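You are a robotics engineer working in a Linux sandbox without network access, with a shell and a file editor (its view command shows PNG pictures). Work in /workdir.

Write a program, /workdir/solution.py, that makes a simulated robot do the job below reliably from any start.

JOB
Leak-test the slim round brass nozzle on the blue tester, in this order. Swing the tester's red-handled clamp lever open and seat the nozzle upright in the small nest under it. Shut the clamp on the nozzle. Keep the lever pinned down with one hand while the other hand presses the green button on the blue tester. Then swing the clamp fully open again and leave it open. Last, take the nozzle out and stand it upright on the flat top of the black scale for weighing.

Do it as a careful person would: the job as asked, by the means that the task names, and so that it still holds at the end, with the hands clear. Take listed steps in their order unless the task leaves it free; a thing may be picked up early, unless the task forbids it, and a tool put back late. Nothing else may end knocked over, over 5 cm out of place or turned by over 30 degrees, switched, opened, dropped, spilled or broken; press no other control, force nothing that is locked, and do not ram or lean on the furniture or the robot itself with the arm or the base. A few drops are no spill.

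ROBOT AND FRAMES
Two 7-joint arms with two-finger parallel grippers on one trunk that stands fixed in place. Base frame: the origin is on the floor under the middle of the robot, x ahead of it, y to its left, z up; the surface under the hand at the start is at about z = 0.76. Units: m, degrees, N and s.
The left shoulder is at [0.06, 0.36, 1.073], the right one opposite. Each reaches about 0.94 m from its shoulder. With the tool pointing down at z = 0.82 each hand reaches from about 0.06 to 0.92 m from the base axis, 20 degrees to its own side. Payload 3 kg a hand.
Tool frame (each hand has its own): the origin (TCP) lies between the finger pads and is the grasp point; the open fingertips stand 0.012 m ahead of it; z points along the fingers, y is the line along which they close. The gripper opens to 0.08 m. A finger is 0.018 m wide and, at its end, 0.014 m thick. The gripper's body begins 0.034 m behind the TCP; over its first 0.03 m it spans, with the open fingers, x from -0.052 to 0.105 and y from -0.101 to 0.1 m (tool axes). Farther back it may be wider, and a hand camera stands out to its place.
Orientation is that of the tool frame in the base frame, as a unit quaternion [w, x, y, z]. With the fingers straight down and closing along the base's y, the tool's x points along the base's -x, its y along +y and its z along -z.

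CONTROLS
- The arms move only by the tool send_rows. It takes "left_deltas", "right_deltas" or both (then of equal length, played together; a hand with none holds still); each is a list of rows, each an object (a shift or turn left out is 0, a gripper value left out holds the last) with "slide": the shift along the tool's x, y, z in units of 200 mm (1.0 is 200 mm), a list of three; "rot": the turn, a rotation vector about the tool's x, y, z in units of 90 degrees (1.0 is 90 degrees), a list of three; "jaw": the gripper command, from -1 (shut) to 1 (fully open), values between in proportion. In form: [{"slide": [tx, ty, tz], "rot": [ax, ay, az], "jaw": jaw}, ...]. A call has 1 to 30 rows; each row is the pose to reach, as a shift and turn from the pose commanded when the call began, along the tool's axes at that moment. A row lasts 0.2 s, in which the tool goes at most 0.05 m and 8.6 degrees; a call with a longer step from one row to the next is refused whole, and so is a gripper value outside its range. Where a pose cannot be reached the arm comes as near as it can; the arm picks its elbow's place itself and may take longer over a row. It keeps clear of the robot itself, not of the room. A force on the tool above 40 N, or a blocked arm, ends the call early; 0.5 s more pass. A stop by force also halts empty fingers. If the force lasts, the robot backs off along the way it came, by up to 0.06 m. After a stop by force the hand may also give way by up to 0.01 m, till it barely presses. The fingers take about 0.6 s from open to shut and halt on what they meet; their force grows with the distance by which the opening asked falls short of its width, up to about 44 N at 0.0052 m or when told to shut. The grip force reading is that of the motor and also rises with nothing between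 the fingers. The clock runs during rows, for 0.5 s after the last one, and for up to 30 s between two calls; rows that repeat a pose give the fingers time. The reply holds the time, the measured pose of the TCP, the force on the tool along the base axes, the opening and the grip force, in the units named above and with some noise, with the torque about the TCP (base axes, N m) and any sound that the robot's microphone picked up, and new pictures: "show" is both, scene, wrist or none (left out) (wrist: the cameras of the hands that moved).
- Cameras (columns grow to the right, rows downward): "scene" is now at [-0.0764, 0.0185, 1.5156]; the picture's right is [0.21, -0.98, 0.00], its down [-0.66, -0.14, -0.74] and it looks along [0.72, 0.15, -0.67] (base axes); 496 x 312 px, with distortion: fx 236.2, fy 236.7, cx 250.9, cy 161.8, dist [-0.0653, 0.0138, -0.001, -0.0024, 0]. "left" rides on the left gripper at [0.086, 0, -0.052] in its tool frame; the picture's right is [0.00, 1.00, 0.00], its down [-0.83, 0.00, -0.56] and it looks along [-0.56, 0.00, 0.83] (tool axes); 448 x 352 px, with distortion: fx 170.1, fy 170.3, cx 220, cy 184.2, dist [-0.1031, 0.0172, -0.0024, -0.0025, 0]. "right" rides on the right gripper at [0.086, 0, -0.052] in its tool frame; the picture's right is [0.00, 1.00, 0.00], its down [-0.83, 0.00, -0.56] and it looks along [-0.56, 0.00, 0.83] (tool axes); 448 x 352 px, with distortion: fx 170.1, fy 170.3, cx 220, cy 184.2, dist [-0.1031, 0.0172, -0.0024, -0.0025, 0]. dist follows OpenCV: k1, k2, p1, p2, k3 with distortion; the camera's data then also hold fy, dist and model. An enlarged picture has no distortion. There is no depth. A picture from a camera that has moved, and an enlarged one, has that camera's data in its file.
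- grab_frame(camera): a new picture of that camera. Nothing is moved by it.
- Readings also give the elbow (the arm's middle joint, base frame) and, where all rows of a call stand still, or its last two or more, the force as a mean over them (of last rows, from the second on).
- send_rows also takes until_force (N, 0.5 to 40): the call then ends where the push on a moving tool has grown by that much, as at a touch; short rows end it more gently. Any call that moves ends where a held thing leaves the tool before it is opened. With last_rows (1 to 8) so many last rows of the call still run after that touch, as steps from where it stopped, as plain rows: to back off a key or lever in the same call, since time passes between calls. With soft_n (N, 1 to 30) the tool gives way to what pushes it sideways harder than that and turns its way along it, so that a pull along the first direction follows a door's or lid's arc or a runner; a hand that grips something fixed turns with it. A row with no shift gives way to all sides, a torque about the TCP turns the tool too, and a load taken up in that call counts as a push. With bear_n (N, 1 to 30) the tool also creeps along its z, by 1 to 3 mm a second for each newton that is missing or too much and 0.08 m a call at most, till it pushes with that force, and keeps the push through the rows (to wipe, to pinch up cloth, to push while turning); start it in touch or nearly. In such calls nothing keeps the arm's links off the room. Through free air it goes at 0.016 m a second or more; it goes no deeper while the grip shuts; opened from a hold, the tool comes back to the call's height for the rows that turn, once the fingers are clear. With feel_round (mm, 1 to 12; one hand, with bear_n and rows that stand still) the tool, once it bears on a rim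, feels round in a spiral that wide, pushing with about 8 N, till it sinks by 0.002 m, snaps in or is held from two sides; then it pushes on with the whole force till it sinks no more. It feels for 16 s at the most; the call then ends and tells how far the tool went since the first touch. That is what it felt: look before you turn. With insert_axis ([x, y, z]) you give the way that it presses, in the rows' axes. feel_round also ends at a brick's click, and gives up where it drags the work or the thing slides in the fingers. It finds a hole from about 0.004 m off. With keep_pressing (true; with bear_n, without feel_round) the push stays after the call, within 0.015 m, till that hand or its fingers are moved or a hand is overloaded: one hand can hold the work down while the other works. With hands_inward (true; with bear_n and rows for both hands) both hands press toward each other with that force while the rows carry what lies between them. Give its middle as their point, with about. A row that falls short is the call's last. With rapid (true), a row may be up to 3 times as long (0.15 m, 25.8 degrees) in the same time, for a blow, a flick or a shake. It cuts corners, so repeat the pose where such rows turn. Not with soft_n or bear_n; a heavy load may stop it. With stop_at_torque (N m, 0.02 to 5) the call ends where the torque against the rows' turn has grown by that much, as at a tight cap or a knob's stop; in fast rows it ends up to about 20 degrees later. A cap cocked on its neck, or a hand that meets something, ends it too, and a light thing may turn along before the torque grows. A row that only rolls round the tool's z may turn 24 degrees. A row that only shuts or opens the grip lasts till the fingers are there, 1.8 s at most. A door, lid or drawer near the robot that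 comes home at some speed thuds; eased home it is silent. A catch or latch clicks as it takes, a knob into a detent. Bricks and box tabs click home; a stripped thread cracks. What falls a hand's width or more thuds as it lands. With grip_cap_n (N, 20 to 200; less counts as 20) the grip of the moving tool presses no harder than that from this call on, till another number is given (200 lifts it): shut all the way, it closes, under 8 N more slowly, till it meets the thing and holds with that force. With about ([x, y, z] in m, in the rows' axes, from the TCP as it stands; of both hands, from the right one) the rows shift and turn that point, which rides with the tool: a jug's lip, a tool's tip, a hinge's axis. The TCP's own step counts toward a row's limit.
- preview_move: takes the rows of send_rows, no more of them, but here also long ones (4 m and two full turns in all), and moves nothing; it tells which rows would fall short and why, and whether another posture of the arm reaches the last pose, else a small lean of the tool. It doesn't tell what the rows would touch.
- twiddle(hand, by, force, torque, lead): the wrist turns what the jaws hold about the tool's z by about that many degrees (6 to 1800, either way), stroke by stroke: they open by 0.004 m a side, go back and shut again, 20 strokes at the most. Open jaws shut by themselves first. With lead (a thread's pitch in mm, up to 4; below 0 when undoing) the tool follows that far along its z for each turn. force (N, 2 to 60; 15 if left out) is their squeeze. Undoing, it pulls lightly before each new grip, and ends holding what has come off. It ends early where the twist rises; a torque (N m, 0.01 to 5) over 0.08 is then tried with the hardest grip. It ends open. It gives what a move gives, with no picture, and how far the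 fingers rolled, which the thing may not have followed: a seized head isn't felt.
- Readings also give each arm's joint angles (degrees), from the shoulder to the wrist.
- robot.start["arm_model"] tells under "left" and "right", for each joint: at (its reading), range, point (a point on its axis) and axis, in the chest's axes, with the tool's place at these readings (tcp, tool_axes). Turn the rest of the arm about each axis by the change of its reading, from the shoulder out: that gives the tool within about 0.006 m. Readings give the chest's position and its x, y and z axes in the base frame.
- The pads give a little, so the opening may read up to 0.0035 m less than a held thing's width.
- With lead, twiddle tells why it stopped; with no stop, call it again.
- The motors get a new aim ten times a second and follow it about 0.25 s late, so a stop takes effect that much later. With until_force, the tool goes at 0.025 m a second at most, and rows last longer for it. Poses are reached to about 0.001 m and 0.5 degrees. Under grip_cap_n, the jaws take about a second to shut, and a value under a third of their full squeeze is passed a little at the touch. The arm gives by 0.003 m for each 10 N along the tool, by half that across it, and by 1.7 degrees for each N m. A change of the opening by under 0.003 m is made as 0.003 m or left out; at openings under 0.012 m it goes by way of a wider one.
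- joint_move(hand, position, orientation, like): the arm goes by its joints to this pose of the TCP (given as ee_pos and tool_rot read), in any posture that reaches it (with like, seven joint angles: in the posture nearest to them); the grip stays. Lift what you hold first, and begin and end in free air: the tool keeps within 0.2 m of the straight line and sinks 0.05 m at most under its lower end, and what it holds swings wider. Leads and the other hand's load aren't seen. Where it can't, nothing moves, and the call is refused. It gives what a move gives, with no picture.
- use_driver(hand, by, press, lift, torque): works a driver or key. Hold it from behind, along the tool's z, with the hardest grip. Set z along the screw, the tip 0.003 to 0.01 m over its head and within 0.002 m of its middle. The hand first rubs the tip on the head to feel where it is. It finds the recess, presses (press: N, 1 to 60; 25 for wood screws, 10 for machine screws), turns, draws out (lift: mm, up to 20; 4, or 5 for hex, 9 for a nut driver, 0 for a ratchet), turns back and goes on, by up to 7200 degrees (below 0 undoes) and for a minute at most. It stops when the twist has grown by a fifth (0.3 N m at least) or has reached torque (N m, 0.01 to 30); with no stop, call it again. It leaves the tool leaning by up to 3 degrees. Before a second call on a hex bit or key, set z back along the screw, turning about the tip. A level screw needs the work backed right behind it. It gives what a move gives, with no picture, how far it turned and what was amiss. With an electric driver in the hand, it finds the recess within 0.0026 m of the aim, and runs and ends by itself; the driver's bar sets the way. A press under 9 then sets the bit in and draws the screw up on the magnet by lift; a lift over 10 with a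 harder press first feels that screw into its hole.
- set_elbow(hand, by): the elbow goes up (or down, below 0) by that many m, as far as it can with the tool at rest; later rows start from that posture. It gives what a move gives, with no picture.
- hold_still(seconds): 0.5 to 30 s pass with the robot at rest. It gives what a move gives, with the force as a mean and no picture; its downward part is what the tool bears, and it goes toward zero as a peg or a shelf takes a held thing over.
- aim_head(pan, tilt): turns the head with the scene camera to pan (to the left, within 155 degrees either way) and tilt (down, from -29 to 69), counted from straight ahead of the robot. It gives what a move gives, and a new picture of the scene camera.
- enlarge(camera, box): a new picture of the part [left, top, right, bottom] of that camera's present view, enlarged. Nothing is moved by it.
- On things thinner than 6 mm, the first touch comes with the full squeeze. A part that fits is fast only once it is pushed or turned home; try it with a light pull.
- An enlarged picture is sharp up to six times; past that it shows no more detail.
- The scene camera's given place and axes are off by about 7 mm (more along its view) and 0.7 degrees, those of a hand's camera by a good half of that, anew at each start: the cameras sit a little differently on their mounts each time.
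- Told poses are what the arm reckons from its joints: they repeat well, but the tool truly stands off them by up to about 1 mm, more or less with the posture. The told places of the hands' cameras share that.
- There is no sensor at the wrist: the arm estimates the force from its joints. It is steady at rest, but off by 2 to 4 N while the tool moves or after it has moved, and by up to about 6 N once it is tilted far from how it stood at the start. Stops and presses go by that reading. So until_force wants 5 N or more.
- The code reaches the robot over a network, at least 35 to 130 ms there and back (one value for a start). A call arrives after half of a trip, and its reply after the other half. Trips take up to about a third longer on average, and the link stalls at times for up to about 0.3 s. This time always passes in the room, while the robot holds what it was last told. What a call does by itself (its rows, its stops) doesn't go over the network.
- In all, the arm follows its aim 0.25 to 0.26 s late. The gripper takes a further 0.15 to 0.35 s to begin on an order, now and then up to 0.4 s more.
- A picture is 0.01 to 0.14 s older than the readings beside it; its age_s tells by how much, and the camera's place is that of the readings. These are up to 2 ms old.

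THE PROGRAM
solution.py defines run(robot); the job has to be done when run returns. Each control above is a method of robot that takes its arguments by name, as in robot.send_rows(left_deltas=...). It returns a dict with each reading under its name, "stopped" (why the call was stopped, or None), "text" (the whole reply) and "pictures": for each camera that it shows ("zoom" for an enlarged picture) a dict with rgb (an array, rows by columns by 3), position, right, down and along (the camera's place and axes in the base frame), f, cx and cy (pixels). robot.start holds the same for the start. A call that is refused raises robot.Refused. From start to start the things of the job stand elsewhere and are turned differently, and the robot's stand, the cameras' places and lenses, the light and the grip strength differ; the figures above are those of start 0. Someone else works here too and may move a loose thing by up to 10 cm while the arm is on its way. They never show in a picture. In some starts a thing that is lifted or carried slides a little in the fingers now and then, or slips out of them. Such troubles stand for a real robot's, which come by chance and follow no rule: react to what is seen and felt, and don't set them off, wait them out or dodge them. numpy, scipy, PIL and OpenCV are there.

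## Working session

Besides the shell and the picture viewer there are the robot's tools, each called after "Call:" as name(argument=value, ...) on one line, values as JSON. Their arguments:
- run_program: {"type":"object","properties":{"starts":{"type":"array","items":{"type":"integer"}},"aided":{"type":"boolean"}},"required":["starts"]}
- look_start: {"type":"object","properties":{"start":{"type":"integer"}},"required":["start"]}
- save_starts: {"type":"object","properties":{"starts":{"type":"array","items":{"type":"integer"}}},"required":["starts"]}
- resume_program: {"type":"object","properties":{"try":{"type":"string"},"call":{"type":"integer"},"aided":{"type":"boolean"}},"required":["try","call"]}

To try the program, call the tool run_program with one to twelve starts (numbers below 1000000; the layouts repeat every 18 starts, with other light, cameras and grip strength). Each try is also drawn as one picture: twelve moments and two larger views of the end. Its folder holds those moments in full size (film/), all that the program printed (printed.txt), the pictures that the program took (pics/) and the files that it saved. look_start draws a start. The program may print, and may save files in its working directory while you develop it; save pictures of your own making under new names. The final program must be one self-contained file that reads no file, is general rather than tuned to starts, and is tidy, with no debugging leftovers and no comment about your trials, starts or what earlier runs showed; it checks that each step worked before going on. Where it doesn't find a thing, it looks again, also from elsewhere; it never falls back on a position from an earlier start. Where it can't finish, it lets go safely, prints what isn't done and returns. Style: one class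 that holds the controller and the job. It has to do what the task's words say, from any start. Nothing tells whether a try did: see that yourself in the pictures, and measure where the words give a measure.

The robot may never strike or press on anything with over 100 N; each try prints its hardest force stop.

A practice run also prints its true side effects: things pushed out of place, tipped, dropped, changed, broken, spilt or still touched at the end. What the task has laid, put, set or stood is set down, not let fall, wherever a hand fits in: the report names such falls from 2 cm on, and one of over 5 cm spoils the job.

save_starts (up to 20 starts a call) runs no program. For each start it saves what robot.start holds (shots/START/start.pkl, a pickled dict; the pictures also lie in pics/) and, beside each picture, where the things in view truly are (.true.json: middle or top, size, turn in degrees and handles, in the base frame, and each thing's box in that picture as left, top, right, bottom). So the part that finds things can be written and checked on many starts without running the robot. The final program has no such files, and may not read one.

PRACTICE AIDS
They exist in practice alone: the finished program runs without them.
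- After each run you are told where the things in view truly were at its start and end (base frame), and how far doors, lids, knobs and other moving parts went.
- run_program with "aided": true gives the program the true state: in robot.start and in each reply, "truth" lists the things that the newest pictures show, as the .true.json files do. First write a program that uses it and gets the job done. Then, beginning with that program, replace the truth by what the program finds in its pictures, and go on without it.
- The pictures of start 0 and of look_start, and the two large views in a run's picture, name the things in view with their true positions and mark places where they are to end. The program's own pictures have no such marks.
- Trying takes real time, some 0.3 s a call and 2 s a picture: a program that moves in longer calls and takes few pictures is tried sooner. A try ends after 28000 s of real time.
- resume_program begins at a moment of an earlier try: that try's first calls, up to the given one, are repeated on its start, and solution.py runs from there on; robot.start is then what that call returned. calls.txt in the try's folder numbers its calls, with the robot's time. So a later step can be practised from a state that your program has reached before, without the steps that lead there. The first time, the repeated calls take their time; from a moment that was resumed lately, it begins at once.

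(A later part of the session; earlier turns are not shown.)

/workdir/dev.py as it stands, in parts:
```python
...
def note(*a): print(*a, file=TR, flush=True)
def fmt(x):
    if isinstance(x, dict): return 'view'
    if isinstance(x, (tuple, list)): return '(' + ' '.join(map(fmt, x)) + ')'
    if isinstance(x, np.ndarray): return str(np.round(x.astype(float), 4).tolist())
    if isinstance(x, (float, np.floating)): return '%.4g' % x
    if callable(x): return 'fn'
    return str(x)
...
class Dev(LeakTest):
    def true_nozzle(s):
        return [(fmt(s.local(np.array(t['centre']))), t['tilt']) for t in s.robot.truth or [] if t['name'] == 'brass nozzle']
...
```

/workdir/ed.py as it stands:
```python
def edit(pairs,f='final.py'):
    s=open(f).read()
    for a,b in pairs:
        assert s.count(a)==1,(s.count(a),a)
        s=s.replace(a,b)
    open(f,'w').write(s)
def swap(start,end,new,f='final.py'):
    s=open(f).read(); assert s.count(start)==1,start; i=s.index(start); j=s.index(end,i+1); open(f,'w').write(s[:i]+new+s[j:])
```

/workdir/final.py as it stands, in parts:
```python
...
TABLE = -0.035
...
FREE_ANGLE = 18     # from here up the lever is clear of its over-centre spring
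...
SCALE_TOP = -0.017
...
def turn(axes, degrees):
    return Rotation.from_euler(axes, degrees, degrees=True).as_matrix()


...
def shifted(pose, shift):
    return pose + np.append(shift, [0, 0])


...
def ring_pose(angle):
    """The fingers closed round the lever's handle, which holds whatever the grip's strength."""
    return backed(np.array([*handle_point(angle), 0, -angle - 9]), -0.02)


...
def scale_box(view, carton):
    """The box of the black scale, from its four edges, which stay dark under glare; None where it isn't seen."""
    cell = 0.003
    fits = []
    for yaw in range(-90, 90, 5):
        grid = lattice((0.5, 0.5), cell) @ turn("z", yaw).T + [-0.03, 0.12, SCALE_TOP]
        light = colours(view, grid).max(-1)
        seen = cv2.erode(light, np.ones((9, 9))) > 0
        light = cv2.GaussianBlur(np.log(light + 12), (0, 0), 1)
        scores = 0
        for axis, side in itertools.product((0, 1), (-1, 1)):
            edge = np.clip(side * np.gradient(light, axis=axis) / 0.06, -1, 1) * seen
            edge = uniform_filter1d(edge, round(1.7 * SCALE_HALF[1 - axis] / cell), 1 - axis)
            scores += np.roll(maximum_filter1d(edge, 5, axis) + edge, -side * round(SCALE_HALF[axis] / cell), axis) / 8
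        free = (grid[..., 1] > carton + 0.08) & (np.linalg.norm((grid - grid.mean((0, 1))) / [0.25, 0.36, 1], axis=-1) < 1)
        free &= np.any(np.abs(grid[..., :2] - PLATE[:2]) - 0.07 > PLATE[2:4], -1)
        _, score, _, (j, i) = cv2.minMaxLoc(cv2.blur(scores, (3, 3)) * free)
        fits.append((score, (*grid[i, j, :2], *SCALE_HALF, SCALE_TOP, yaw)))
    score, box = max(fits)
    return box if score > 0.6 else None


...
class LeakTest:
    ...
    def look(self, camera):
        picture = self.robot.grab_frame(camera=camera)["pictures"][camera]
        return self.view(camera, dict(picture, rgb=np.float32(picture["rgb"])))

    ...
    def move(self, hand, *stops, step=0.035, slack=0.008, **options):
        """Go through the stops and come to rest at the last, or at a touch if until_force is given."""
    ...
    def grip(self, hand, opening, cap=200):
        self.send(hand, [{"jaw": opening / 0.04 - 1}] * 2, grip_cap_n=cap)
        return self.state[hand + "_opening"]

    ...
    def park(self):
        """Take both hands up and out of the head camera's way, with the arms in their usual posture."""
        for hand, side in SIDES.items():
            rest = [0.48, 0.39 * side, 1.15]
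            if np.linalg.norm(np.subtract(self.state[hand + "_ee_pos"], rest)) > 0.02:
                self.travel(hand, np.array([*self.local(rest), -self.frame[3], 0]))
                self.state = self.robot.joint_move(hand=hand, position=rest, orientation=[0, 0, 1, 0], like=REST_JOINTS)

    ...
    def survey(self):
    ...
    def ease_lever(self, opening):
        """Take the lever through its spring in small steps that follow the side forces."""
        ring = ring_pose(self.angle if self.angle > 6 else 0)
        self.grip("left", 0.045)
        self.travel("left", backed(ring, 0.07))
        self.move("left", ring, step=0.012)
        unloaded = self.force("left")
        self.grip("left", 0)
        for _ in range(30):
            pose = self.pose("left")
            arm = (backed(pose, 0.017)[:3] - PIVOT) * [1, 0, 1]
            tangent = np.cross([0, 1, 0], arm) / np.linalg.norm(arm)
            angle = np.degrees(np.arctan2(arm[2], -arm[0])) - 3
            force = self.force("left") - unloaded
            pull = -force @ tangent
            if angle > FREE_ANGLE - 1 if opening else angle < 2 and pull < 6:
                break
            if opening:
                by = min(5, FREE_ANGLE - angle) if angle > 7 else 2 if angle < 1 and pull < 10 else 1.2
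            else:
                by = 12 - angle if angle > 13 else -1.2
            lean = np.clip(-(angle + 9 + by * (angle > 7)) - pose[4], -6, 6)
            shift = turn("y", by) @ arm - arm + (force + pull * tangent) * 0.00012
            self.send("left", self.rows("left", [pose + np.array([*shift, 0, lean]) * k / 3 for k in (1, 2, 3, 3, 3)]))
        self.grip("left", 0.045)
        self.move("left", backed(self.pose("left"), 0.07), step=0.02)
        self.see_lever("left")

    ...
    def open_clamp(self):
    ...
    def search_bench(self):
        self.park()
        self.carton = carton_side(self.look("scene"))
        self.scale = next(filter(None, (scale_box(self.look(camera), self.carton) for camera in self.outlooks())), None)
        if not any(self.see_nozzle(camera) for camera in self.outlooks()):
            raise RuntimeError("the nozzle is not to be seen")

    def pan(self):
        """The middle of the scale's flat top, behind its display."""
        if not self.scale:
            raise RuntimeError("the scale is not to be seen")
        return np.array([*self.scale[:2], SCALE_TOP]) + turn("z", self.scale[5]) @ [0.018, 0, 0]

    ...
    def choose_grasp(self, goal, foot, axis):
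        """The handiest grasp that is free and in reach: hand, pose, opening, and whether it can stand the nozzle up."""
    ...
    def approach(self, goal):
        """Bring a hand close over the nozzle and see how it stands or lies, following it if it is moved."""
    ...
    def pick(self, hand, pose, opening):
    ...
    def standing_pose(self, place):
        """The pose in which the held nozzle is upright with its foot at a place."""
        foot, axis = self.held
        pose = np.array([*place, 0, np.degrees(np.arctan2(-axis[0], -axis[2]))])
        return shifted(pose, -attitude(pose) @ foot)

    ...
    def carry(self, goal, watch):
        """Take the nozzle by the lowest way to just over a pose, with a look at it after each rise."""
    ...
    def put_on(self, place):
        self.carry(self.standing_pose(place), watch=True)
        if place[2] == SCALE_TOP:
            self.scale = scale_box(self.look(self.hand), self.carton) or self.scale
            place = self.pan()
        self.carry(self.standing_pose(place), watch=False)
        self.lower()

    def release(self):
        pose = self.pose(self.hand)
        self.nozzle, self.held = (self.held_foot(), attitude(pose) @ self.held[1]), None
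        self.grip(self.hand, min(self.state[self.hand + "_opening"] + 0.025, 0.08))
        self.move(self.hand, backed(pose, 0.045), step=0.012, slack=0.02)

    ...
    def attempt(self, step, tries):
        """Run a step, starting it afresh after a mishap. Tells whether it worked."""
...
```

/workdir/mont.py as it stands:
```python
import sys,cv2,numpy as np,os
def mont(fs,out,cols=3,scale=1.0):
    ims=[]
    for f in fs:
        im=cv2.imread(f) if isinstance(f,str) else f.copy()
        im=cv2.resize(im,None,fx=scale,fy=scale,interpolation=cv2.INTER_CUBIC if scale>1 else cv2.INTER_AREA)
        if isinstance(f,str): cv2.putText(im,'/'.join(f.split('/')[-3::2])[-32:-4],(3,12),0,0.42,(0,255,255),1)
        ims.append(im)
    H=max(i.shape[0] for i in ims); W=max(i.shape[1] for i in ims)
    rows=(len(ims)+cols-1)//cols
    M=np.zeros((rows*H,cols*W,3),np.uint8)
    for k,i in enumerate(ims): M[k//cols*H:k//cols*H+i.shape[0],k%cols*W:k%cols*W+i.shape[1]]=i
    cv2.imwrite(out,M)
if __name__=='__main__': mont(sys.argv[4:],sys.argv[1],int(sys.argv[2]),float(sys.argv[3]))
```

```bash
cd /workdir && python - <<'E'
from ed import *
edit([("return box if score > 0.6 else None","return box if score > 0.65 else None"),
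("ring = ring_pose(self.angle if self.angle > 6 else 0)","ring = ring_pose(min(self.angle, FREE_ANGLE) if self.angle > 6 else 0)"),
("""        if place[2] == SCALE_TOP:
            self.scale = scale_box(self.look(self.hand), self.carton) or self.scale
            place = self.pan()
        self.carry(self.standing_pose(place), watch=False)
""","""        self.carry(self.standing_pose(place), watch=False)
""")])
E
grep -h '^<identify' runs/013*/trace.txt | awk '{print $2, $6,$7,$8}' | sort | uniq -c | sort -k2 | head -40; sed -n '/^>pick/,/^>pick/p' runs/013_start22/trace.txt | head -50 | cut -c1-200
```

```text
      1 (0.6809 [0.9999, 0.0128, 0.0])
      1 (0.8017 [0.9977, -0.0677, 0.0])
      1 (0.8453 [0.8681, -0.4963, 0.0])
      1 (0.9041 [0.0, 0.0, 1.0])
      1 (0.9136 [0.0, 0.0, 1.0])
      1 (0.9353 [0.0, 0.0, 1.0])
      1 (0.9373 [0.0, 0.0, 1.0])
      1 (0.9386 [0.0, 0.0, 1.0])
      1 (0.9403 [0.0, 0.0, 1.0])
      1 (0.9444 [0.0, 0.0, 1.0])
      1 (0.9458 [0.0, 0.0, 1.0])
      1 (0.9551 [0.0, 0.0, 1.0])
      1 (0.9554 [0.0, 0.0, 1.0])
      1 (0.9573 [0.0, 0.0, 1.0])
      1 (0.9587 [0.0, 0.0, 1.0])
      1 (0.9626 [0.0, 0.0, 1.0])
      1 (0.9627 [0.0, 0.0, 1.0])
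      1 (0.9637 [0.0, 0.0, 1.0])
      1 (0.9676 [0.0, 0.0, 1.0])
      1 (0.97 [0.0, 0.0, 1.0])
      1 (0.9761 [0.0, 0.0, 1.0])
      1 (0.9812 [0.0, 0.0, 1.0])
      1 (0.9849 [0.0, 0.0, 1.0])
      1 (0.991 [0.0, 0.0, 1.0])
      1 (0.9923 [0.0, 0.0, 1.0])
      1 (0.9937 [0.0, 0.0, 1.0])
      1 (0.9944 [0.0, 0.0, 1.0])
      1 (0.9964 [0.0, 0.0, 1.0])
      1 (0.9965 [0.0, 0.0, 1.0])
      1 (0.9975 [0.0, 0.0, 1.0])
      1 (0.9996 [0.0, 0.0, 1.0])
      1 (1.006 [0.0, 0.0, 1.0])
      2 (1.007 [0.0, 0.0, 1.0])
      1 (1.008 [0.0, 0.0, 1.0])
      1 (1.01 [0.0, 0.0, 1.0])
      1 (1.011 [0.0, 0.0, 1.0])
      1 (1.015 [0.0, 0.0, 1.0])
      1 (1.018 [0.0, 0.0, 1.0])
      2 (1.021 [0.0, 0.0, 1.0])
      1 (1.026 [0.0, 0.0, 1.0])
>pick (right [-0.2124, -0.2195, 0.005, -90.0, 0.0] 0.044) call70
    71 r t 122.3 [-211.7, -219.0, 49.7] [-90.2, 0.4] F [0.1, 0.9, 0.8] op 0.044 0.1 J [-15, -1, 21, 163, 0, 18, 97]  
    72 r t 123.7 [-212.5, -219.5, 50.2] [-89.6, -0.1] F [0.4, -0.1, -0.7] op 0.044 0.1 J [-14, -1, 21, 162, 2, 19, 95]  
    73 r t 127.0 [-212.7, -219.4, 5.0] [-90.2, -0.1] F [-0.6, 1.3, 0.5] op 0.044 0.0 J [-12, 10, 15, 161, -13, 10, 106]  
    74 r t 128.6 [-212.8, -219.4, 5.0] [-90.2, -0.1] F [-0.8, 1.5, 0.5] op 0.015 26.8 J [-12, 10, 15, 161, -13, 10, 106]  
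    pic 24 right
<pick ([-0.0005, 0.0006, 0.04] [0.0014, -0.0042, -1.0]) foot [-0.2124, -0.2199, -0.035] TRUE [('[-0.2133, -0.2178, -0.0102]', 0)]
>put_in_nest () call76
>carry ([-0.0005, -0.0006, 0.04, 0.0, -0.0807]) call76
    77 r t 130.5 [-212.5, -219.3, 15.9] [-90.2, -0.1] F [0.4, 0.3, -1.8] op 0.015 27.5 J [-13, 7, 17, 161, -10, 12, 103]  
    pic 26 right
<check_hold ([-0.0005, 0.001, 0.0405] [0.0014, -0.0042, -1.0]) foot [-0.2117, -0.2198, -0.0246] TRUE [('[-0.2123, -0.2178, 0.0008]', 0)]
    80 r t 132.7 [-197.6, -177.7, 16.8] [-90.2, -0.1] F [-0.4, 1.0, -0.2] op 0.0 21.1 J [-8, 9, 17, 158, -12, 13, 111] stopped in row 4 (right hand): the held thing left the tool; the commanded pose i
!carry RuntimeError('the right arm stopped: stopped in row 4 (right hand): the held thing left the tool; the commanded pose is now the measured one')
!put_in_nest RuntimeError('the right arm stopped: stopped in row 4 (right hand): the held thing left the tool; the commanded pose is now the measured one')
!seat_nozzle RuntimeError('the right arm stopped: stopped in row 4 (right hand): the held thing left the tool; the commanded pose is now the measured one')
>let_go () call80
>release () call80
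    81 r t 134.1 [-197.7, -177.8, 16.9] [-90.2, -0.1] F [-0.3, 1.0, 0.0] op 0.025 0.0 J [-8, 9, 17, 158, -12, 13, 111]  
    82 r t 136.1 [-197.6, -177.5, 61.1] [-90.2, -0.2] F [0.3, 0.7, -0.9] op 0.025 0.1 J [-10, 0, 22, 159, 1, 22, 102]  
    83 r t 137.5 [-197.6, -177.5, 61.1] [-90.2, -0.2] F [0.4, 0.9, -0.8] op 0.04 0.1 J [-10, 0, 22, 159, 1, 22, 102]  
    84 r t 139.7 [-197.9, -177.5, 122.0] [-90.2, -0.2] F [0.6, 0.3, -1.2] op 0.04 0.0 J [-8, -12, 21, 158, 8, 34, 96]  
    85 r t 144.6 [-155.8, -289.7, 354.5] [0.0, 0.1] F [0.4, 1.2, -0.3] op 0.04 0.0 J [1, -25, -4, 133, -2, 72, -2]  
>seat_nozzle () call86
>search_bench () call86
    pic 30 scene
<identify (0.8453 [-0.2074, -0.2011, -0.024] [0.8681, -0.4963, 0.0])
<see_nozzle view ([-0.2074, -0.2011, -0.024] [0.8681, -0.4963, 0.0]) TRUE [('[-0.1983, -0.2068, -0.0102]', 0)]
<search (-0.138 0.234 0.11 0.085 -0.017 0) -0.319
>approach ([0.0, 0.0, 0.0]) call90
<choose_grasp (right [-0.1857, -0.2135, 0.005, -90.0, 0.0] 0.044 True)
    92 r t 152.4 [-186.3, -213.0, 95.8] [-89.8, -0.4] F [0.3, 0.1, 1.1] op 0.04 0.0 J [-11, -6, 18, 158, 5, 29, 93]  
    pic 32 right
<identify (1.057 [-0.1975, -0.2079, -0.035] [0.0, 0.0, 1.0])
<see_nozzle view ([-0.1975, -0.2079, -0.035] [0.0, 0.0, 1.0]) TRUE [('[-0.1983, -0.2068, -0.0102]', 0)]
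<choose_grasp (right [-0.1975, -0.2079, 0.005, -90.0, 0.0] 0.044 True)
    96 r t 155.4 [-196.8, -208.1, 50.1] [-90.3, 0.3] F [0.8, 0.5, 0.7] op 0.04 0.0 J [-12, 1, 19, 160, -2, 19, 100]  
    pic 34 right
<identify (1.006 [-0.1977, -0.2085, -0.035] [0.0, 0.0, 1.0])
<see_nozzle view ([-0.1977, -0.2085, -0.035] [0.0, 0.0, 1.0]) TRUE [('[-0.1983, -0.2068, -0.0102]', 0)]
<approach None ([-0.1977, -0.2085, -0.035] [0.0, 0.0, 1.0]) TRUE [('[-0.1983, -0.2068, -0.0102]', 0)]
<choose_grasp (right [-0.1977, -0.2085, 0.005, -90.0, 0.0] 0.044 True)
>pick (right [-0.1977, -0.2085, 0.005, -90.0, 0.0] 0.044) call99
>pick (right [0.0005, 0.0005, 0.04, 0.0, 0.0] 0.044) call221
    222 r t 373.1 [-0.8, 0.5, 84.9] [-0.1, -0.1] F [1.0, 1.0, 0.4] op 0.045 0.1 J [14, 29, 11, 109, -8, 43, 29]  
    223 r t 374.5 [1.5, 0.5, 84.9] [-0.1, -0.1] F [0.4, 0.2, 1.6] op 0.045 0.1 J [14, 29, 11, 108, -8, 43, 29]  
    224 r t 377.5 [0.2, 1.0, 39.9] [-0.1, -0.1] F [0.5, 1.0, 0.7] op 0.045 0.1 J [15, 34, 10, 109, -9, 39, 30]  
    225 r t 379.4 [0.2, 1.0, 39.9] [-0.1, -0.0] F [0.6, 1.0, 0.6] op 0.0152 27.1 J [15, 34, 10, 109, -9, 39, 30]  
    pic 69 right
<pick ([-0.0007, 0.0003, 0.0399] [0.0, 0.0, -1.0]) foot [0.0008, 0.0013, -0.0] TRUE [('[-0.0003, 0.0012, 0.0248]', 0)]
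```

```bash
cd /workdir && cat > topple.py <<'E'

def main(j):
    rng = np.random.default_rng(int(abs(j.state['left_ee_pos'][0]) * 1e4 + abs(j.state['right_ee_pos'][1]) * 1e8) + SEED)
    j.survey(); j.open_clamp()
    for case in range(NCASE):
        j.search_bench()
        kind = KINDS[rng.integers(len(KINDS))]
        P = {'table': np.array([rng.uniform(-0.27, -0.11), rng.uniform(-0.2, 0.05), TABLE]),
             'plate': np.array([rng.uniform(-0.052, -0.045), rng.uniform(-0.07, 0.055), 0]),
             'side': np.array([rng.uniform(-0.04, 0.02), rng.uniform(0.045, 0.06), 0]),
             'gap': np.array([rng.uniform(-0.06, 0.03), 0.11, TABLE]),
             'scale': j.pan() + [rng.uniform(-0.03, 0.03), rng.uniform(-0.06, 0), 0]}[kind]
        h = rng.uniform(-180, 180)
        note('#### CASE', kind, fmt(P), round(h))
        j.approach(P); hand, pose, op, _ = j.choose_grasp(P, *j.nozzle); j.pick(hand, pose, op); j.put_on(P); j.release()
        d = turn('z', h)[:, 0]; j.grip(hand, 0)
        a = np.array([*P - 0.03 * d + [0, 0, 0.052], 0, 0])
        j.move(hand, shifted(a, [0, 0, 0.03]), a, step=0.015); j.move(hand, shifted(a, 0.05 * d), step=0.012); j.move(hand, shifted(a, 0.05 * d + [0, 0, 0.06]))
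        j.grip(hand, 0.04); j.state = j.robot.hold_still(seconds=3); j.look(hand)
        t0 = j.state['t']; tn = j.true_nozzle(); note('#### FELL', tn); print('CASE', kind, fmt(P), round(h), tn)
        j.park()
        ok = j.attempt(j.seat_nozzle, 4); j.look('scene')
        print('  ->', ok, round(j.state['t'] - t0), j.true_nozzle())
        if not ok: break
E
(cat final.py dev.py topple.py; echo "SEED=0; NCASE=2; KINDS=['table']") > solution.py
```

```text
(no output)
```

Call:
run_program(starts=[18,19,22], aided=true)

```text
start 18: the program ran to its end; ended at 605 s after 472 calls; force stops 1, the hardest at 40 N; side effects: none; picture: runs/014_start18/film.png
truly, at the start (base frame, m): leak tester clamp middle [0.582, -0.05, 0.868], turned to -0.0 degrees (shut 0.0, open 100.0); brass nozzle middle [0.396, -0.266, 0.785], turned 7.0 degrees; leak tester nest top [0.585, -0.05, 0.795], turned -90.0 degrees; leak test start button middle [0.565, -0.185, 0.808], slid to -0.0 (shut 0.0, open 0.005); parts scale pan top [0.579, 0.18, 0.778], turned -90.0 degrees; full carton back flap middle [0.596, -0.458, 0.84], turned to 260.0 degrees (shut 0.0, open 240.0); parts scale middle [0.561, 0.18, 0.769], turned -90.0 degrees; full carton left flap middle [0.422, -0.357, 0.844], turned to 258.0 degrees (shut 0.0, open 240.0); parts scale tare button middle [0.475, 0.125, 0.779], slid to -0.0 (shut 0.0, open 0.002); full carton right flap middle [0.422, -0.559, 0.844], turned to 258.0 degrees (shut 0.0, open 240.0); index table button middle [0.842, 0.01, 0.848], slid to -0.0 (shut 0.0, open 0.005)
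truly, at the end (base frame, m): leak tester clamp middle [0.704, -0.05, 0.968], turned to 100.0 degrees (shut 0.0, open 100.0); brass nozzle middle [0.585, -0.05, 0.82], turned -15.0 degrees; leak tester nest top [0.585, -0.05, 0.795], turned -90.0 degrees; leak test start button middle [0.565, -0.185, 0.808], slid to -0.0 (shut 0.0, open 0.005); parts scale pan top [0.579, 0.18, 0.778], turned -90.0 degrees; full carton left flap middle [0.422, -0.357, 0.844], turned to 258.0 degrees (shut 0.0, open 240.0); full carton back flap middle [0.596, -0.458, 0.84], turned to 260.0 degrees (shut 0.0, open 240.0); full carton right flap middle [0.422, -0.559, 0.844], turned to 258.0 degrees (shut 0.0, open 240.0); full carton middle [0.422, -0.458, 0.822], turned -90.0 degrees; brass fitting middle [0.493, -0.39, 0.788], turned -48.0 degrees; brass fitting middle [0.458, -0.39, 0.788], turned -85.0 degrees; brass fitting middle [0.493, -0.424, 0.788], turned -75.0 degrees; brass fitting middle [0.458, -0.424, 0.788], turned -52.0 degrees; brass fitting middle [0.529, -0.39, 0.788], turned -71.0 degrees; brass fitting middle [0.422, -0.39, 0.788], turned -62.0 degrees; brass fitting middle [0.529, -0.424, 0.788], turned -38.0 degrees
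truly, parts that move: leak tester clamp turns from 0 (shut) to 100 (open) degrees: -0 at the start, -0 to 100 on the way, 100 at the end; leak test start button slides from 0 (shut) to 5 (open) mm: -0 at the start, -0 to -0 on the way, -0 at the end; full carton back flap turns from 0 (shut) to 240 (open) degrees: 260 at the start, 260 to 260 on the way, 260 at the end; full carton left flap turns from 0 (shut) to 240 (open) degrees: 258 at the start, 258 to 258 on the way, 258 at the end; parts scale tare button slides from 0 (shut) to 2 (open) mm: -0 at the start, -0 to -0 on the way, -0 at the end; full carton right flap turns from 0 (shut) to 240 (open) degrees: 258 at the start, 258 to 258 on the way, 258 at the end; index table button slides from 0 (shut) to 5 (open) mm: -0 at the start, -0 to -0 on the way, -0 at the end; left drawer selector turns from -50 (shut) to 50 (open) degrees: 0 at the start, 0 to 0 on the way, 0 at the end
CASE table [-0.1164, -0.0238, -0.035] -69 [('[-0.1148, -0.0687, -0.0247]', 97)]
Mishap: the left arm stopped: stopped in row 12 (left hand): the force on the tool passed its limit at 40 N (the readings are from after the stop); the commanded pose is now the measured one
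  -> True 260 [('[0.0002, -0.0006, 0.0243]', 0)]
CASE table [-0.1517, -0.0226, -0.035] 24 [('[-0.1138, -0.0027, -0.0247]', 90)]
  -> True 127 [('[-0.0008, -0.0006, 0.0243]', 0)]
t 604.6 calls 472

start 19: the program ran to its end; ended at 133 s after 81 calls; force stops 0; side effects: none; picture: runs/014_start19/film.png
truly, at the start (base frame, m): leak tester clamp middle [0.532, 0.0, 0.868], turned to -0.0 degrees (shut 0.0, open 100.0); brass nozzle middle [0.353, -0.222, 0.785], turned -124.0 degrees; leak tester nest top [0.535, 0.0, 0.795], turned -90.0 degrees; leak test start button middle [0.515, -0.135, 0.808], slid to -0.0 (shut 0.0, open 0.005); parts scale pan top [0.471, 0.23, 0.778], turned -90.0 degrees; full carton back flap middle [0.546, -0.408, 0.84], turned to 260.0 degrees (shut 0.0, open 240.0); full carton left flap middle [0.372, -0.307, 0.844], turned to 258.0 degrees (shut 0.0, open 240.0); brass fitting middle [0.514, -0.34, 0.788], turned -34.0 degrees; left shuttle selector middle [0.79, -0.29, 0.853], turned to 50.0 degrees (shut -50.0, open 50.0); brass fitting middle [0.514, -0.374, 0.788], turned -61.0 degrees; brass fitting middle [0.479, -0.34, 0.788], turned -71.0 degrees; brass fitting middle [0.479, -0.374, 0.788], turned -38.0 degrees; brass fitting middle [0.514, -0.408, 0.788], turned -88.0 degrees; brass fitting middle [0.443, -0.34, 0.788], turned -48.0 degrees; brass fitting middle [0.479, -0.408, 0.788], turned -65.0 degrees; brass fitting middle [0.443, -0.374, 0.788], turned -75.0 degrees
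truly, at the end (base frame, m): leak tester clamp middle [0.654, 0.0, 0.968], turned to 100.0 degrees (shut 0.0, open 100.0); brass nozzle middle [0.351, -0.131, 0.771], turned -139.0 degrees; leak tester nest top [0.535, 0.0, 0.795], turned -90.0 degrees; leak test start button middle [0.515, -0.135, 0.808], slid to -0.0 (shut 0.0, open 0.005); parts scale pan top [0.471, 0.23, 0.778], turned -90.0 degrees; full carton left flap middle [0.372, -0.307, 0.844], turned to 258.0 degrees (shut 0.0, open 240.0); upper bench drawer middle [0.377, -0.195, 0.594], slid to 0.0 (shut 0.0, open 0.39); brass fitting middle [0.301, -0.34, 0.788], turned -76.0 degrees; brass fitting middle [0.265, -0.34, 0.788], turned -53.0 degrees; brass fitting middle [0.336, -0.34, 0.788], turned -39.0 degrees; brass fitting middle [0.372, -0.34, 0.788], turned -62.0 degrees; brass fitting middle [0.408, -0.34, 0.788], turned -85.0 degrees; brass fitting middle [0.301, -0.374, 0.788], turned -43.0 degrees; brass fitting middle [0.265, -0.374, 0.788], turned -80.0 degrees; brass fitting middle [0.336, -0.374, 0.788], turned -66.0 degrees; brass fitting middle [0.443, -0.34, 0.788], turned -48.0 degrees
truly, parts that move: leak tester clamp turns from 0 (shut) to 100 (open) degrees: -0 at the start, -0 to 100 on the way, 100 at the end; leak test start button slides from 0 (shut) to 5 (open) mm: -0 at the start, -0 to -0 on the way, -0 at the end; full carton back flap turns from 0 (shut) to 240 (open) degrees: 260 at the start, 260 to 260 on the way, 260 at the end; full carton left flap turns from 0 (shut) to 240 (open) degrees: 258 at the start, 258 to 258 on the way, 258 at the end; left shuttle selector turns from -50 (shut) to 50 (open) degrees: 50 at the start, 50 to 50 on the way, 50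 at the end; full carton right flap turns from 0 (shut) to 240 (open) degrees: 258 at the start, 258 to 258 on the way, 258 at the end; left drawer selector turns from -50 (shut) to 50 (open) degrees: 0 at the start, 0 to 0 on the way, 0 at the end; right drawer selector turns from -50 (shut) to 50 (open) degrees: 0 at the start, 0 to 0 on the way, 0 at the end
ing_pose(place), watch=True)
    ~~~~~~~~~~^^^^^^^^^^^^^^^^^^^^^^^^^^^^^^^^^^^^^^^
  File "solution.py", line 891, in g
    try: out = f(s, *a, **k)
               ~^^^^^^^^^^^^
  File "solution.py", line 750, in carry
    self.move(self.hand, *self.skimming(leg), step=0.012)
    ~~~~~~~~~^^^^^^^^^^^^^^^^^^^^^^^^^^^^^^^^^^^^^^^^^^^^
  File "solution.py", line 377, in move
    if self.send(hand, self.rows(hand, poses[first:first + 30]), **options):
       ~~~~~~~~~^^^^^^^^^^^^^^^^^^^^^^^^^^^^^^^^^^^^^^^^^^^^^^^^^^^^^^^^^^^
  File "solution.py", line 913, in send
    try: return LeakTest.send(s, h, rows, **k)
                ~~~~~~~~~~~~~^^^^^^^^^^^^^^^^^
  File "solution.py", line 369, in send
    raise RuntimeError(f"the {hand} arm stopped: {stop}")
RuntimeError: the left arm stopped: stopped in row 27 (left hand): the held thing left the tool; the commanded pose is now the measured one

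t 132.7 calls 81

start 22: the program ran to its end; ended at 324 s after 241 calls; force stops 0; side effects: none; picture: runs/014_start22/film.png
truly, at the start (base frame, m): leak tester clamp middle [0.632, -0.1, 0.868], turned to -0.0 degrees (shut 0.0, open 100.0); brass nozzle middle [0.422, -0.318, 0.785], turned -114.0 degrees; leak tester nest top [0.635, -0.1, 0.795], turned -90.0 degrees; leak test start button middle [0.615, -0.235, 0.808], slid to -0.0 (shut 0.0, open 0.005); parts scale pan top [0.52, 0.13, 0.778], turned -90.0 degrees; full carton left flap middle [0.472, -0.407, 0.844], turned to 258.0 degrees (shut 0.0, open 240.0); full carton front flap middle [0.298, -0.508, 0.84], turned to 260.0 degrees (shut 0.0, open 240.0); brass fitting middle [0.436, -0.44, 0.788], turned -39.0 degrees; brass fitting middle [0.401, -0.44, 0.788], turned -76.0 degrees; brass fitting middle [0.472, -0.44, 0.788], turned -62.0 degrees; brass fitting middle [0.365, -0.44, 0.788], turned -53.0 degrees; full carton middle [0.472, -0.508, 0.822], turned -90.0 degrees; brass fitting middle [0.436, -0.474, 0.788], turned -66.0 degrees; brass fitting middle [0.401, -0.474, 0.788], turned -43.0 degrees; brass fitting middle [0.472, -0.474, 0.788], turned -89.0 degrees; brass fitting middle [0.33, -0.44, 0.788], turned -90.0 degrees
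truly, at the end (base frame, m): leak tester clamp middle [0.754, -0.1, 0.968], turned to 100.0 degrees (shut 0.0, open 100.0); brass nozzle middle [0.666, -0.1, 0.815], turned 99.0 degrees; leak tester nest top [0.635, -0.1, 0.795], turned -90.0 degrees; leak test start button middle [0.615, -0.235, 0.808], slid to -0.0 (shut 0.0, open 0.005); parts scale pan top [0.52, 0.13, 0.778], turned -90.0 degrees; full carton left flap middle [0.472, -0.407, 0.844], turned to 258.0 degrees (shut 0.0, open 240.0); full carton middle [0.472, -0.508, 0.822], turned -90.0 degrees; brass fitting middle [0.472, -0.44, 0.788], turned -62.0 degrees; brass fitting middle [0.507, -0.44, 0.788], turned -85.0 degrees; brass fitting middle [0.436, -0.44, 0.788], turned -39.0 degrees; full carton back flap middle [0.646, -0.508, 0.84], turned to 260.0 degrees (shut 0.0, open 240.0); brass fitting middle [0.543, -0.44, 0.788], turned -48.0 degrees; brass fitting middle [0.472, -0.474, 0.788], turned -89.0 degrees; brass fitting middle [0.507, -0.474, 0.788], turned -52.0 degrees; brass fitting middle [0.401, -0.44, 0.788], turned -76.0 degrees; brass fitting middle [0.436, -0.474, 0.788], turned -66.0 degrees
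truly, parts that move: leak tester clamp turns from 0 (shut) to 100 (open) degrees: -0 at the start, -0 to 100 on the way, 100 at the end; leak test start button slides from 0 (shut) to 5 (open) mm: -0 at the start, -0 to -0 on the way, -0 at the end; full carton left flap turns from 0 (shut) to 240 (open) degrees: 258 at the start, 258 to 258 on the way, 258 at the end; full carton front flap turns from 0 (shut) to 240 (open) degrees: 260 at the start, 260 to 260 on the way, 260 at the end; full carton back flap turns from 0 (shut) to 240 (open) degrees: 260 at the start, 260 to 260 on the way, 260 at the end; full carton right flap turns from 0 (shut) to 240 (open) degrees: 258 at the start, 258 to 258 on the way, 258 at the end; left drawer selector turns from -50 (shut) to 50 (open) degrees: 0 at the start, 0 to 0 on the way, 0 at the end; right drawer selector turns from -50 (shut) to 50 (open) degrees: 0 at the start, 0 to 0 on the way, 0 at the end
CASE table [-0.2598, -0.0403, -0.035] -97 [('[-0.2683, -0.0859, -0.0245]', 97)]
Mishap: no hand can get at the nozzle
Mishap: the nozzle has slipped in the fingers
Mishap: no hand can get at the nozzle
Mishap: no hand can get at the nozzle
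  -> False 150 [('[0.0306, 0.0003, 0.0195]', 124)]
t 315.2 calls 241
```

```bash
cd /workdir && awk '/#### FELL/{f=1} f' runs/014_start18/trace.txt | grep -vE '^(<identify|>carry|>lower|>release)' | sed 's/J \[.*\]//; s/ F / F/; s/stopped in.*hand): the force on the tool/ST/' | cut -c1-150 | awk '/#### CASE/{exit} 1' | grep -vE '^    [0-9]+ [lr] .*op 0.0[34][0-9]* 0' | head -150
```

```text
#### FELL [('[-0.1148, -0.0687, -0.0247]', 97)]
>seat_nozzle () call98
>search_bench () call98
    pic 33 scene
<see_nozzle view ([-0.1126, -0.0439, -0.024] [-0.0805, -0.9968, 0.0]) TRUE [('[-0.1148, -0.0687, -0.0247]', 97)]
<search (-0.024 0.231 0.11 0.085 -0.017 0) -0.316
>approach ([0.0, 0.0, 0.0]) call102
<choose_grasp (left [-0.1146, -0.0688, 0.005, 0.0, 0.0] 0.044 True)
    pic 35 left
<see_nozzle view ([-0.1127, -0.044, -0.024] [-0.0401, -0.9992, 0.0]) TRUE [('[-0.1148, -0.0687, -0.0247]', 97)]
<choose_grasp (left [-0.1137, -0.069, 0.005, 0.0, 0.0] 0.044 True)
    pic 37 left
<see_nozzle view ([-0.113, -0.0442, -0.024] [-0.0539, -0.9985, 0.0]) TRUE [('[-0.1148, -0.0687, -0.0247]', 97)]
    pic 39 left
<approach None ([-0.1133, -0.0435, -0.0231] [0.015, -0.993, -0.1175]) TRUE [('[-0.1148, -0.0687, -0.0247]', 97)]
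<choose_grasp (left [-0.113, -0.0683, -0.021, 0.8638, 0.0] 0.066 False)
>pick (left [-0.113, -0.0683, -0.021, 0.8638, 0.0] 0.066) call114
    115 l t 186.1 [-113.3, -139.0, 65.4] [0.5, -0.0] F[0.6, 0.0, 0.4] op 0.066 0.1   
    116 l t 188.1 [-112.9, -68.4, 24.2] [0.4, 0.0] F[1.0, 0.1, 0.8] op 0.066 0.1   
    117 l t 191.4 [-112.5, -68.2, -20.9] [0.9, 0.0] F[1.2, -0.2, 0.3] op 0.066 0.0   
    118 l t 193.1 [-112.4, -68.2, -20.9] [1.4, 0.0] F[0.8, -0.2, -0.2] op 0.0503 34.2   
<pick ([0.0004, 0.0247, 0.0022] [0.0091, -0.9933, 0.1155]) foot [-0.1133, -0.0435, -0.0231] TRUE [('[-0.1148, -0.0687, -0.0247]', 97)]
    119 l t 194.8 [-112.7, -68.2, -8.8] [1.4, 0.0] F[0.1, -0.1, -1.4] op 0.0503 34.6   
    120 l t 197.6 [-199.6, -39.8, -8.3] [-0.1, 0.1] F[-0.4, 0.3, 0.7] op 0.0503 33.9   
    121 l t 199.9 [-199.9, -39.4, -21.0] [-0.1, 0.2] F[-0.9, -0.5, 2.0] op 0.0503 33.4  ST changed by as much as was asked; the commanded pose now lie
<lower -0.02333
    122 l t 201.1 [-199.9, -39.4, -21.0] [-0.1, 0.2] F[-1.1, -0.4, 1.9] op 0.0752 0.0   
    123 l t 203.1 [-200.1, -39.6, 23.9] [-0.1, 0.2] F[-1.0, -0.1, 0.6] op 0.0752 0.0   
    pic 41 left
<see_nozzle view ([-0.2053, -0.015, -0.024] [-0.0433, -0.9991, 0.0]) TRUE [('[-0.2068, -0.0397, -0.0247]', 97)]
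>approach ([0.0, 0.0, 0.0]) call125
<choose_grasp (left [-0.2064, -0.04, 0.005, 0.0, 0.0] 0.044 True)
    127 l t 206.3 [-206.3, -40.8, 94.7] [0.0, -0.2] F[0.7, -1.7, 0.0] op 0.0752 0.0   
    pic 43 left
<see_nozzle view ([-0.2054, -0.0145, -0.024] [-0.0078, -1.0, 0.0]) TRUE [('[-0.2068, -0.0397, -0.0247]', 97)]
<choose_grasp (left [-0.2056, -0.0395, 0.005, 0.0, 0.0] 0.044 True)
    131 l t 209.4 [-205.6, -39.2, 50.3] [-0.1, 0.2] F[-0.1, -0.2, 1.0] op 0.0752 0.0   
    pic 45 left
<see_nozzle view ([-0.2052, -0.0147, -0.024] [-0.0316, -0.9995, 0.0]) TRUE [('[-0.2068, -0.0397, -0.0247]', 97)]
    134 l t 212.3 [-205.5, -109.4, 65.1] [0.0, -0.3] F[1.0, -0.2, 0.1] op 0.0752 0.0   
    pic 47 left
<approach None ([-0.2058, -0.0141, -0.0232] [0.0376, -0.9936, -0.1065]) TRUE [('[-0.2068, -0.0397, -0.0247]', 97)]
<choose_grasp (left [-0.2042, -0.0558, -0.018, -87.8326, -40.0] 0.036 True)
>pick (left [-0.2042, -0.0558, -0.018, -87.8326, -40.0] 0.036) call137
    141 l t 223.5 [-204.3, -55.7, -17.8] [-87.6, -40.1] F[1.7, -1.7, -0.8] op 0.0145 33.9   
<pick ([0.0284, 0.0002, 0.0309] [-0.8289, -0.0041, -0.5594]) foot [-0.2058, -0.0141, -0.0232] TRUE [('[-0.2068, -0.0397, -0.0247]', 97)]
>put_on ([-0.048, -0.062, 0.0]) call141
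    142 l t 225.3 [-204.8, -55.4, -5.0] [-87.5, -40.1] F[1.9, -1.9, -1.6] op 0.0145 33.9   
    pic 49 left
<check_hold ([0.0278, 0.0018, 0.0305] [-0.8289, -0.0041, -0.5594]) foot [-0.2048, -0.0144, -0.0105] TRUE [('[-0.2058, -0.0397, -0.0127]', 97)]
    145 l t 229.9 [-84.7, -61.5, 35.6] [-87.7, -40.5] F[1.4, -1.3, -0.9] op 0.0145 34.2   
    pic 51 left
<check_hold ([0.0276, 0.0017, 0.0303] [-0.8289, -0.0041, -0.5594]) foot [-0.0846, -0.0208, 0.0304] TRUE [('[-0.0858, -0.0457, 0.0283]', 97)]
    148 l t 237.3 [-57.9, -61.9, 50.9] [-43.2, 8.8] F[-0.6, -1.0, -0.2] op 0.0143 34.0   
    149 l t 243.9 [-57.3, -63.0, 51.0] [0.0, 55.9] F[1.1, -1.2, -0.1] op 0.0143 34.0   
    pic 53 left
<check_hold ([0.0158, 0.0009, 0.042] [-0.5319, -0.0041, -0.8468]) foot [-0.0314, -0.0621, 0.0143] TRUE [('[-0.0478, -0.0627, 0.0353]', 1)]
    152 l t 246.1 [-57.4, -63.1, 51.0] [0.0, 55.9] F[1.1, -1.3, -0.2] op 0.0143 34.8   
    153 l t 249.3 [-56.8, -62.6, 55.7] [-0.2, 32.2] F[0.5, -1.5, 0.2] op 0.0143 33.9   
    154 l t 251.8 [-57.0, -62.6, 43.9] [-0.1, 32.2] F[-0.1, -0.9, 1.0] op 0.0143 33.8  ST changed by as much as was asked; the commanded pose now lies
<lower -9.25e-05
    pic 55 left
    pic 56 left
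    pic 57 left
<see_nozzle view ([-0.0418, -0.0677, 0.011] [0.9895, -0.1442, 0.0]) TRUE [('[-0.0238, -0.0727, 0.0103]', 97)]
>approach ([0.0, 0.0, 0.0]) call160
    preview right hand would fall short: row 12 (row 12: the arm would meet the other arm; short by 0.045 m and 0.0 degrees; no clear posture reaches 
    preview right hand would fall short: row 12 (row 12: the arm would meet the other arm; short by 0.045 m and 0.0 degrees; no clear posture reaches 
    preview right hand would fall short: row 12 (row 12: the arm would meet the other arm; short by 0.044 m and 0.0 degrees; no clear posture reaches 
    preview right hand would fall short: row 12 (row 12: the arm would meet the other arm; short by 0.045 m and 0.0 degrees; no clear posture reaches 
    preview right hand would fall short: row 12 (row 12: the arm would meet the other arm; short by 0.045 m and 0.0 degrees; no clear posture reaches 
<choose_grasp (left [-0.017, -0.0713, 0.04, 0.0, 0.0] 0.044 True)
    pic 59 left
<see_nozzle view ([-0.0459, -0.0666, 0.011] [0.9726, -0.2327, 0.0]) TRUE [('[-0.0238, -0.0727, 0.0103]', 97)]
    preview right hand would fall short: row 6, 7, 8, 9, 10, 11, 12 (row 6: the arm would meet the other arm; short by 0.018 m and 0.0 degrees; no cle
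    preview right hand would fall short: row 7, 8, 9, 10, 11, 12 (row 7: the arm would meet the other arm; short by 0.035 m and 1.0 degrees; no clear 
    preview right hand would fall short: row 6, 7, 8, 9, 10, 11, 12 (row 6: the arm would meet the other arm; short by 0.015 m and 1.0 degrees; no cle
    preview right hand would fall short: row 6, 7, 8, 9, 10, 11, 12 (row 6: the arm would meet the other arm; short by 0.033 m and 4.0 degrees; no cle
    preview right hand would fall short: row 6, 7, 8, 9, 10, 11, 12 (row 6: the arm would meet the other arm; short by 0.033 m and 5.0 degrees; no cle
<choose_grasp (left [-0.0216, -0.0724, 0.04, 0.0, 0.0] 0.044 True)
    pic 61 left
<see_nozzle view ([-0.0459, -0.0672, 0.011] [0.991, -0.1341, 0.0]) TRUE [('[-0.0238, -0.0727, 0.0103]', 97)]
    pic 63 left
<approach None ([-0.0453, -0.0673, 0.0121] [0.9725, -0.1755, -0.1533]) TRUE [('[-0.0238, -0.0727, 0.0103]', 97)]
    preview right hand would fall short: row 8, 9, 10, 11, 12 (row 8: the arm would meet the other arm; short by 0.009 m and 0.0 degrees; no clear pos
<choose_grasp (left [-0.0259, -0.0708, 0.014, -10.2299, 0.0] 0.036 False)
>pick (left [-0.0259, -0.0708, 0.014, -10.2299, 0.0] 0.036) call183
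    187 l t 277.0 [-25.5, -70.9, 13.8] [-10.7, -0.1] F[1.4, -0.5, 0.0] op 0.021 33.5   
<pick ([0.0201, -0.0002, 0.0017] [-0.9884, 0.0077, 0.1515]) foot [-0.0453, -0.0673, 0.0121] TRUE [('[-0.0238, -0.0727, 0.0103]', 97)]
    188 l t 278.6 [-25.7, -70.6, 27.0] [-10.7, -0.1] F[1.3, -0.3, -1.4] op 0.021 34.2   
    189 l t 281.5 [-107.8, -74.6, 14.5] [-10.4, 0.6] F[-0.2, 0.0, 1.3] op 0.0145 33.7  ST passed its limit at 40 N (the readings are from after the st
!carry RuntimeError('the left arm stopped: ST passed its limit at 40 N (the readings are from after the stop); the commanded pose is now the measured 
!seat_nozzle RuntimeError('the left arm stopped: ST passed its limit at 40 N (the readings are from after the stop); the commanded pose is now the mea
>let_go () call189
    190 l t 282.8 [-107.7, -74.7, 14.4] [-10.4, 0.5] F[0.5, -0.2, 0.2] op 0.0145 34.0  ST changed by as much as was asked; the commanded pose now lies
    191 l t 284.1 [-107.5, -74.8, 14.4] [-10.4, 0.5] F[0.6, -0.2, 0.1] op 0.0145 34.4  ST changed by as much as was asked; the commanded pose now lies
<lower 0.0125
>seat_nozzle () call197
>search_bench () call197
    pic 67 scene
    pic 68 scene
<see_nozzle view ([-0.1171, -0.0977, -0.024] [0.9985, 0.0548, 0.0]) TRUE [('[-0.0958, -0.0977, -0.0247]', 97)]
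<search (-0.024 0.231 0.11 0.085 -0.017 0) -0.316
>approach ([0.0, 0.0, 0.0]) call202
<choose_grasp (right [-0.0922, -0.0964, 0.014, -30.0, 0.0] 0.044 True)
    204 r t 303.5 [-92.5, -96.0, 104.0] [-30.0, 0.1] F[-0.4, -0.7, -0.3] op 0.08 0.0   
    pic 70 right
<see_nozzle view ([-0.1179, -0.0984, -0.024] [0.998, 0.0628, 0.0]) TRUE [('[-0.0958, -0.0977, -0.0247]', 97)]
<choose_grasp (right [-0.093, -0.0968, 0.014, -30.0, 0.0] 0.044 True)
    208 r t 306.6 [-92.8, -97.0, 59.1] [-30.1, 0.0] F[0.2, 1.0, 1.7] op 0.08 0.1   
    pic 72 right
<see_nozzle view ([-0.1178, -0.0986, -0.024] [0.9968, 0.0793, 0.0]) TRUE [('[-0.0958, -0.0977, -0.0247]', 97)]
    211 r t 309.5 [-127.5, -157.2, 74.0] [-29.9, -0.2] F[0.0, -0.7, 0.1] op 0.08 0.1   
    pic 74 right
<approach None ([-0.1178, -0.0977, -0.0208] [0.9864, 0.032, -0.1615]) TRUE [('[-0.0958, -0.0977, -0.0247]', 97)]
<choose_grasp (right [-0.098, -0.097, -0.021, 1.8557, 0.0] 0.036 False)
>pick (right [-0.098, -0.097, -0.021, 1.8557, 0.0] 0.036) call214
    218 r t 319.0 [-97.9, -97.4, -20.8] [2.0, 0.0] F[1.0, -0.9, 0.0] op 0.021 33.7   
<pick ([0.0199, 0.0004, -0.0001] [-0.9869, -0.0028, 0.1616]) foot [-0.1178, -0.0977, -0.0208] TRUE [('[-0.0958, -0.0977, -0.0247]', 97)]
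    219 r t 321.1 [-98.4, -96.8, 26.4] [2.0, -0.0] F[1.0, -0.7, -1.0] op 0.021 33.8   
    220 r t 325.1 [-199.5, -39.7, -9.0] [-0.2, 0.0] F[0.8, -0.7, 0.1] op 0.021 33.4   
    221 r t 327.4 [-199.5, -39.6, -20.9] [-0.2, 0.0] F[-0.2, -0.2, 1.7] op 0.021 34.7  ST changed by as much as was asked; the commanded pose now lies
<lower -0.02087
    pic 76 right
<see_nozzle view ([-0.2188, -0.0426, -0.024] [0.9993, 0.0363, 0.0]) TRUE [('[-0.1968, -0.0427, -0.0247]', 97)]
>approach ([0.0, 0.0, 0.0]) call225
    preview left hand would fall short: row 8, 9, 10, 11, 12 (row 8: the arm would meet the other arm; short by 0.016 m and 0.0 degrees; no clear post
    preview left hand would fall short: row 8, 9, 10, 11, 12 (row 8: the arm would meet the other arm; short by 0.02 m and 1.0 degrees; no clear postu
    preview left hand would fall short: row 8, 9, 10, 11, 12 (row 8: the arm would meet the other arm; short by 0.004 m and 0.0 degrees; no clear post
<choose_grasp (right [-0.1938, -0.0417, 0.005, 0.0, 0.0] 0.044 True)
    pic 78 right
<see_nozzle view ([-0.2192, -0.0425, -0.024] [0.9994, 0.0334, 0.0]) TRUE [('[-0.1968, -0.0427, -0.0247]', 97)]
    preview left hand would fall short: row 8, 9, 10, 11, 12 (row 8: the arm would meet the other arm; short by 0.017 m and 0.0 degrees; no clear post
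    preview left hand would fall short: row 8, 9, 10, 11, 12 (row 8: the arm would meet the other arm; short by 0.02 m and 1.0 degrees; no clear postu
    preview left hand would fall short: row 8, 9, 10, 11, 12 (row 8: the arm would meet the other arm; short by 0.005 m and 0.0 degrees; no clear post
<choose_grasp (right [-0.1942, -0.0417, 0.005, 0.0, 0.0] 0.044 True)
    pic 80 right
<see_nozzle view ([-0.2192, -0.0424, -0.024] [0.9993, 0.0374, 0.0]) TRUE [('[-0.1968, -0.0427, -0.0247]', 97)]
    pic 82 right
<approach None ([-0.2196, -0.0424, -0.0207] [0.988, 0.039, -0.1497]) TRUE [('[-0.1968, -0.0427, -0.0247]', 97)]
<choose_grasp (left [-0.1781, -0.0408, -0.018, 2.2612, -40.0] 0.036 True)
>pick (left [-0.1781, -0.0408, -0.018, 2.2612, -40.0] 0.036) call243
    249 l t 356.6 [-177.7, -41.0, -18.1] [2.2, -39.9] F[0.2, 0.1, 1.9] op 0.0143 34.0   
<pick ([0.0306, 0.0002, 0.0288] [-0.8547, 0.0007, -0.5191]) foot [-0.2196, -0.0424, -0.0207] TRUE [('[-0.1968, -0.0427, -0.0247]', 97)]
>put_on ([-0.048, -0.062, 0.0]) call249
    250 l t 358.1 [-177.6, -41.0, -7.3] [2.2, -40.2] F[0.4, -0.3, -0.7] op 0.0145 33.9   
    pic 84 left
<check_hold ([0.0318, 0.0004, 0.0296] [-0.8547, 0.0007, -0.5191]) foot [-0.2209, -0.0423, -0.0094] TRUE [('[-0.1978, -0.0417, -0.0147]', 96)]
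    253 l t 365.5 [-93.7, -55.9, 21.2] [0.8, 29.3] F[0.2, 0.0, -1.0] op 0.0145 34.6   
    254 l t 367.4 [-88.3, -56.1, 39.4] [0.7, 33.1] F[0.7, -0.6, -1.8] op 0.0145 33.8   
```

```bash
cd /workdir && python lg.py 014_start18 4 0.8 49 53 58 60 62 65 69 71; sed -n '186,192p' runs/014_start18/calls.txt | cut -c1-300
```

```text
186 275.6 s send_rows
187 277.0 s send_rows
188 278.6 s send_rows
189 281.5 s send_rows
190 282.8 s send_rows
191 284.1 s send_rows
192 285.5 s send_rows
```

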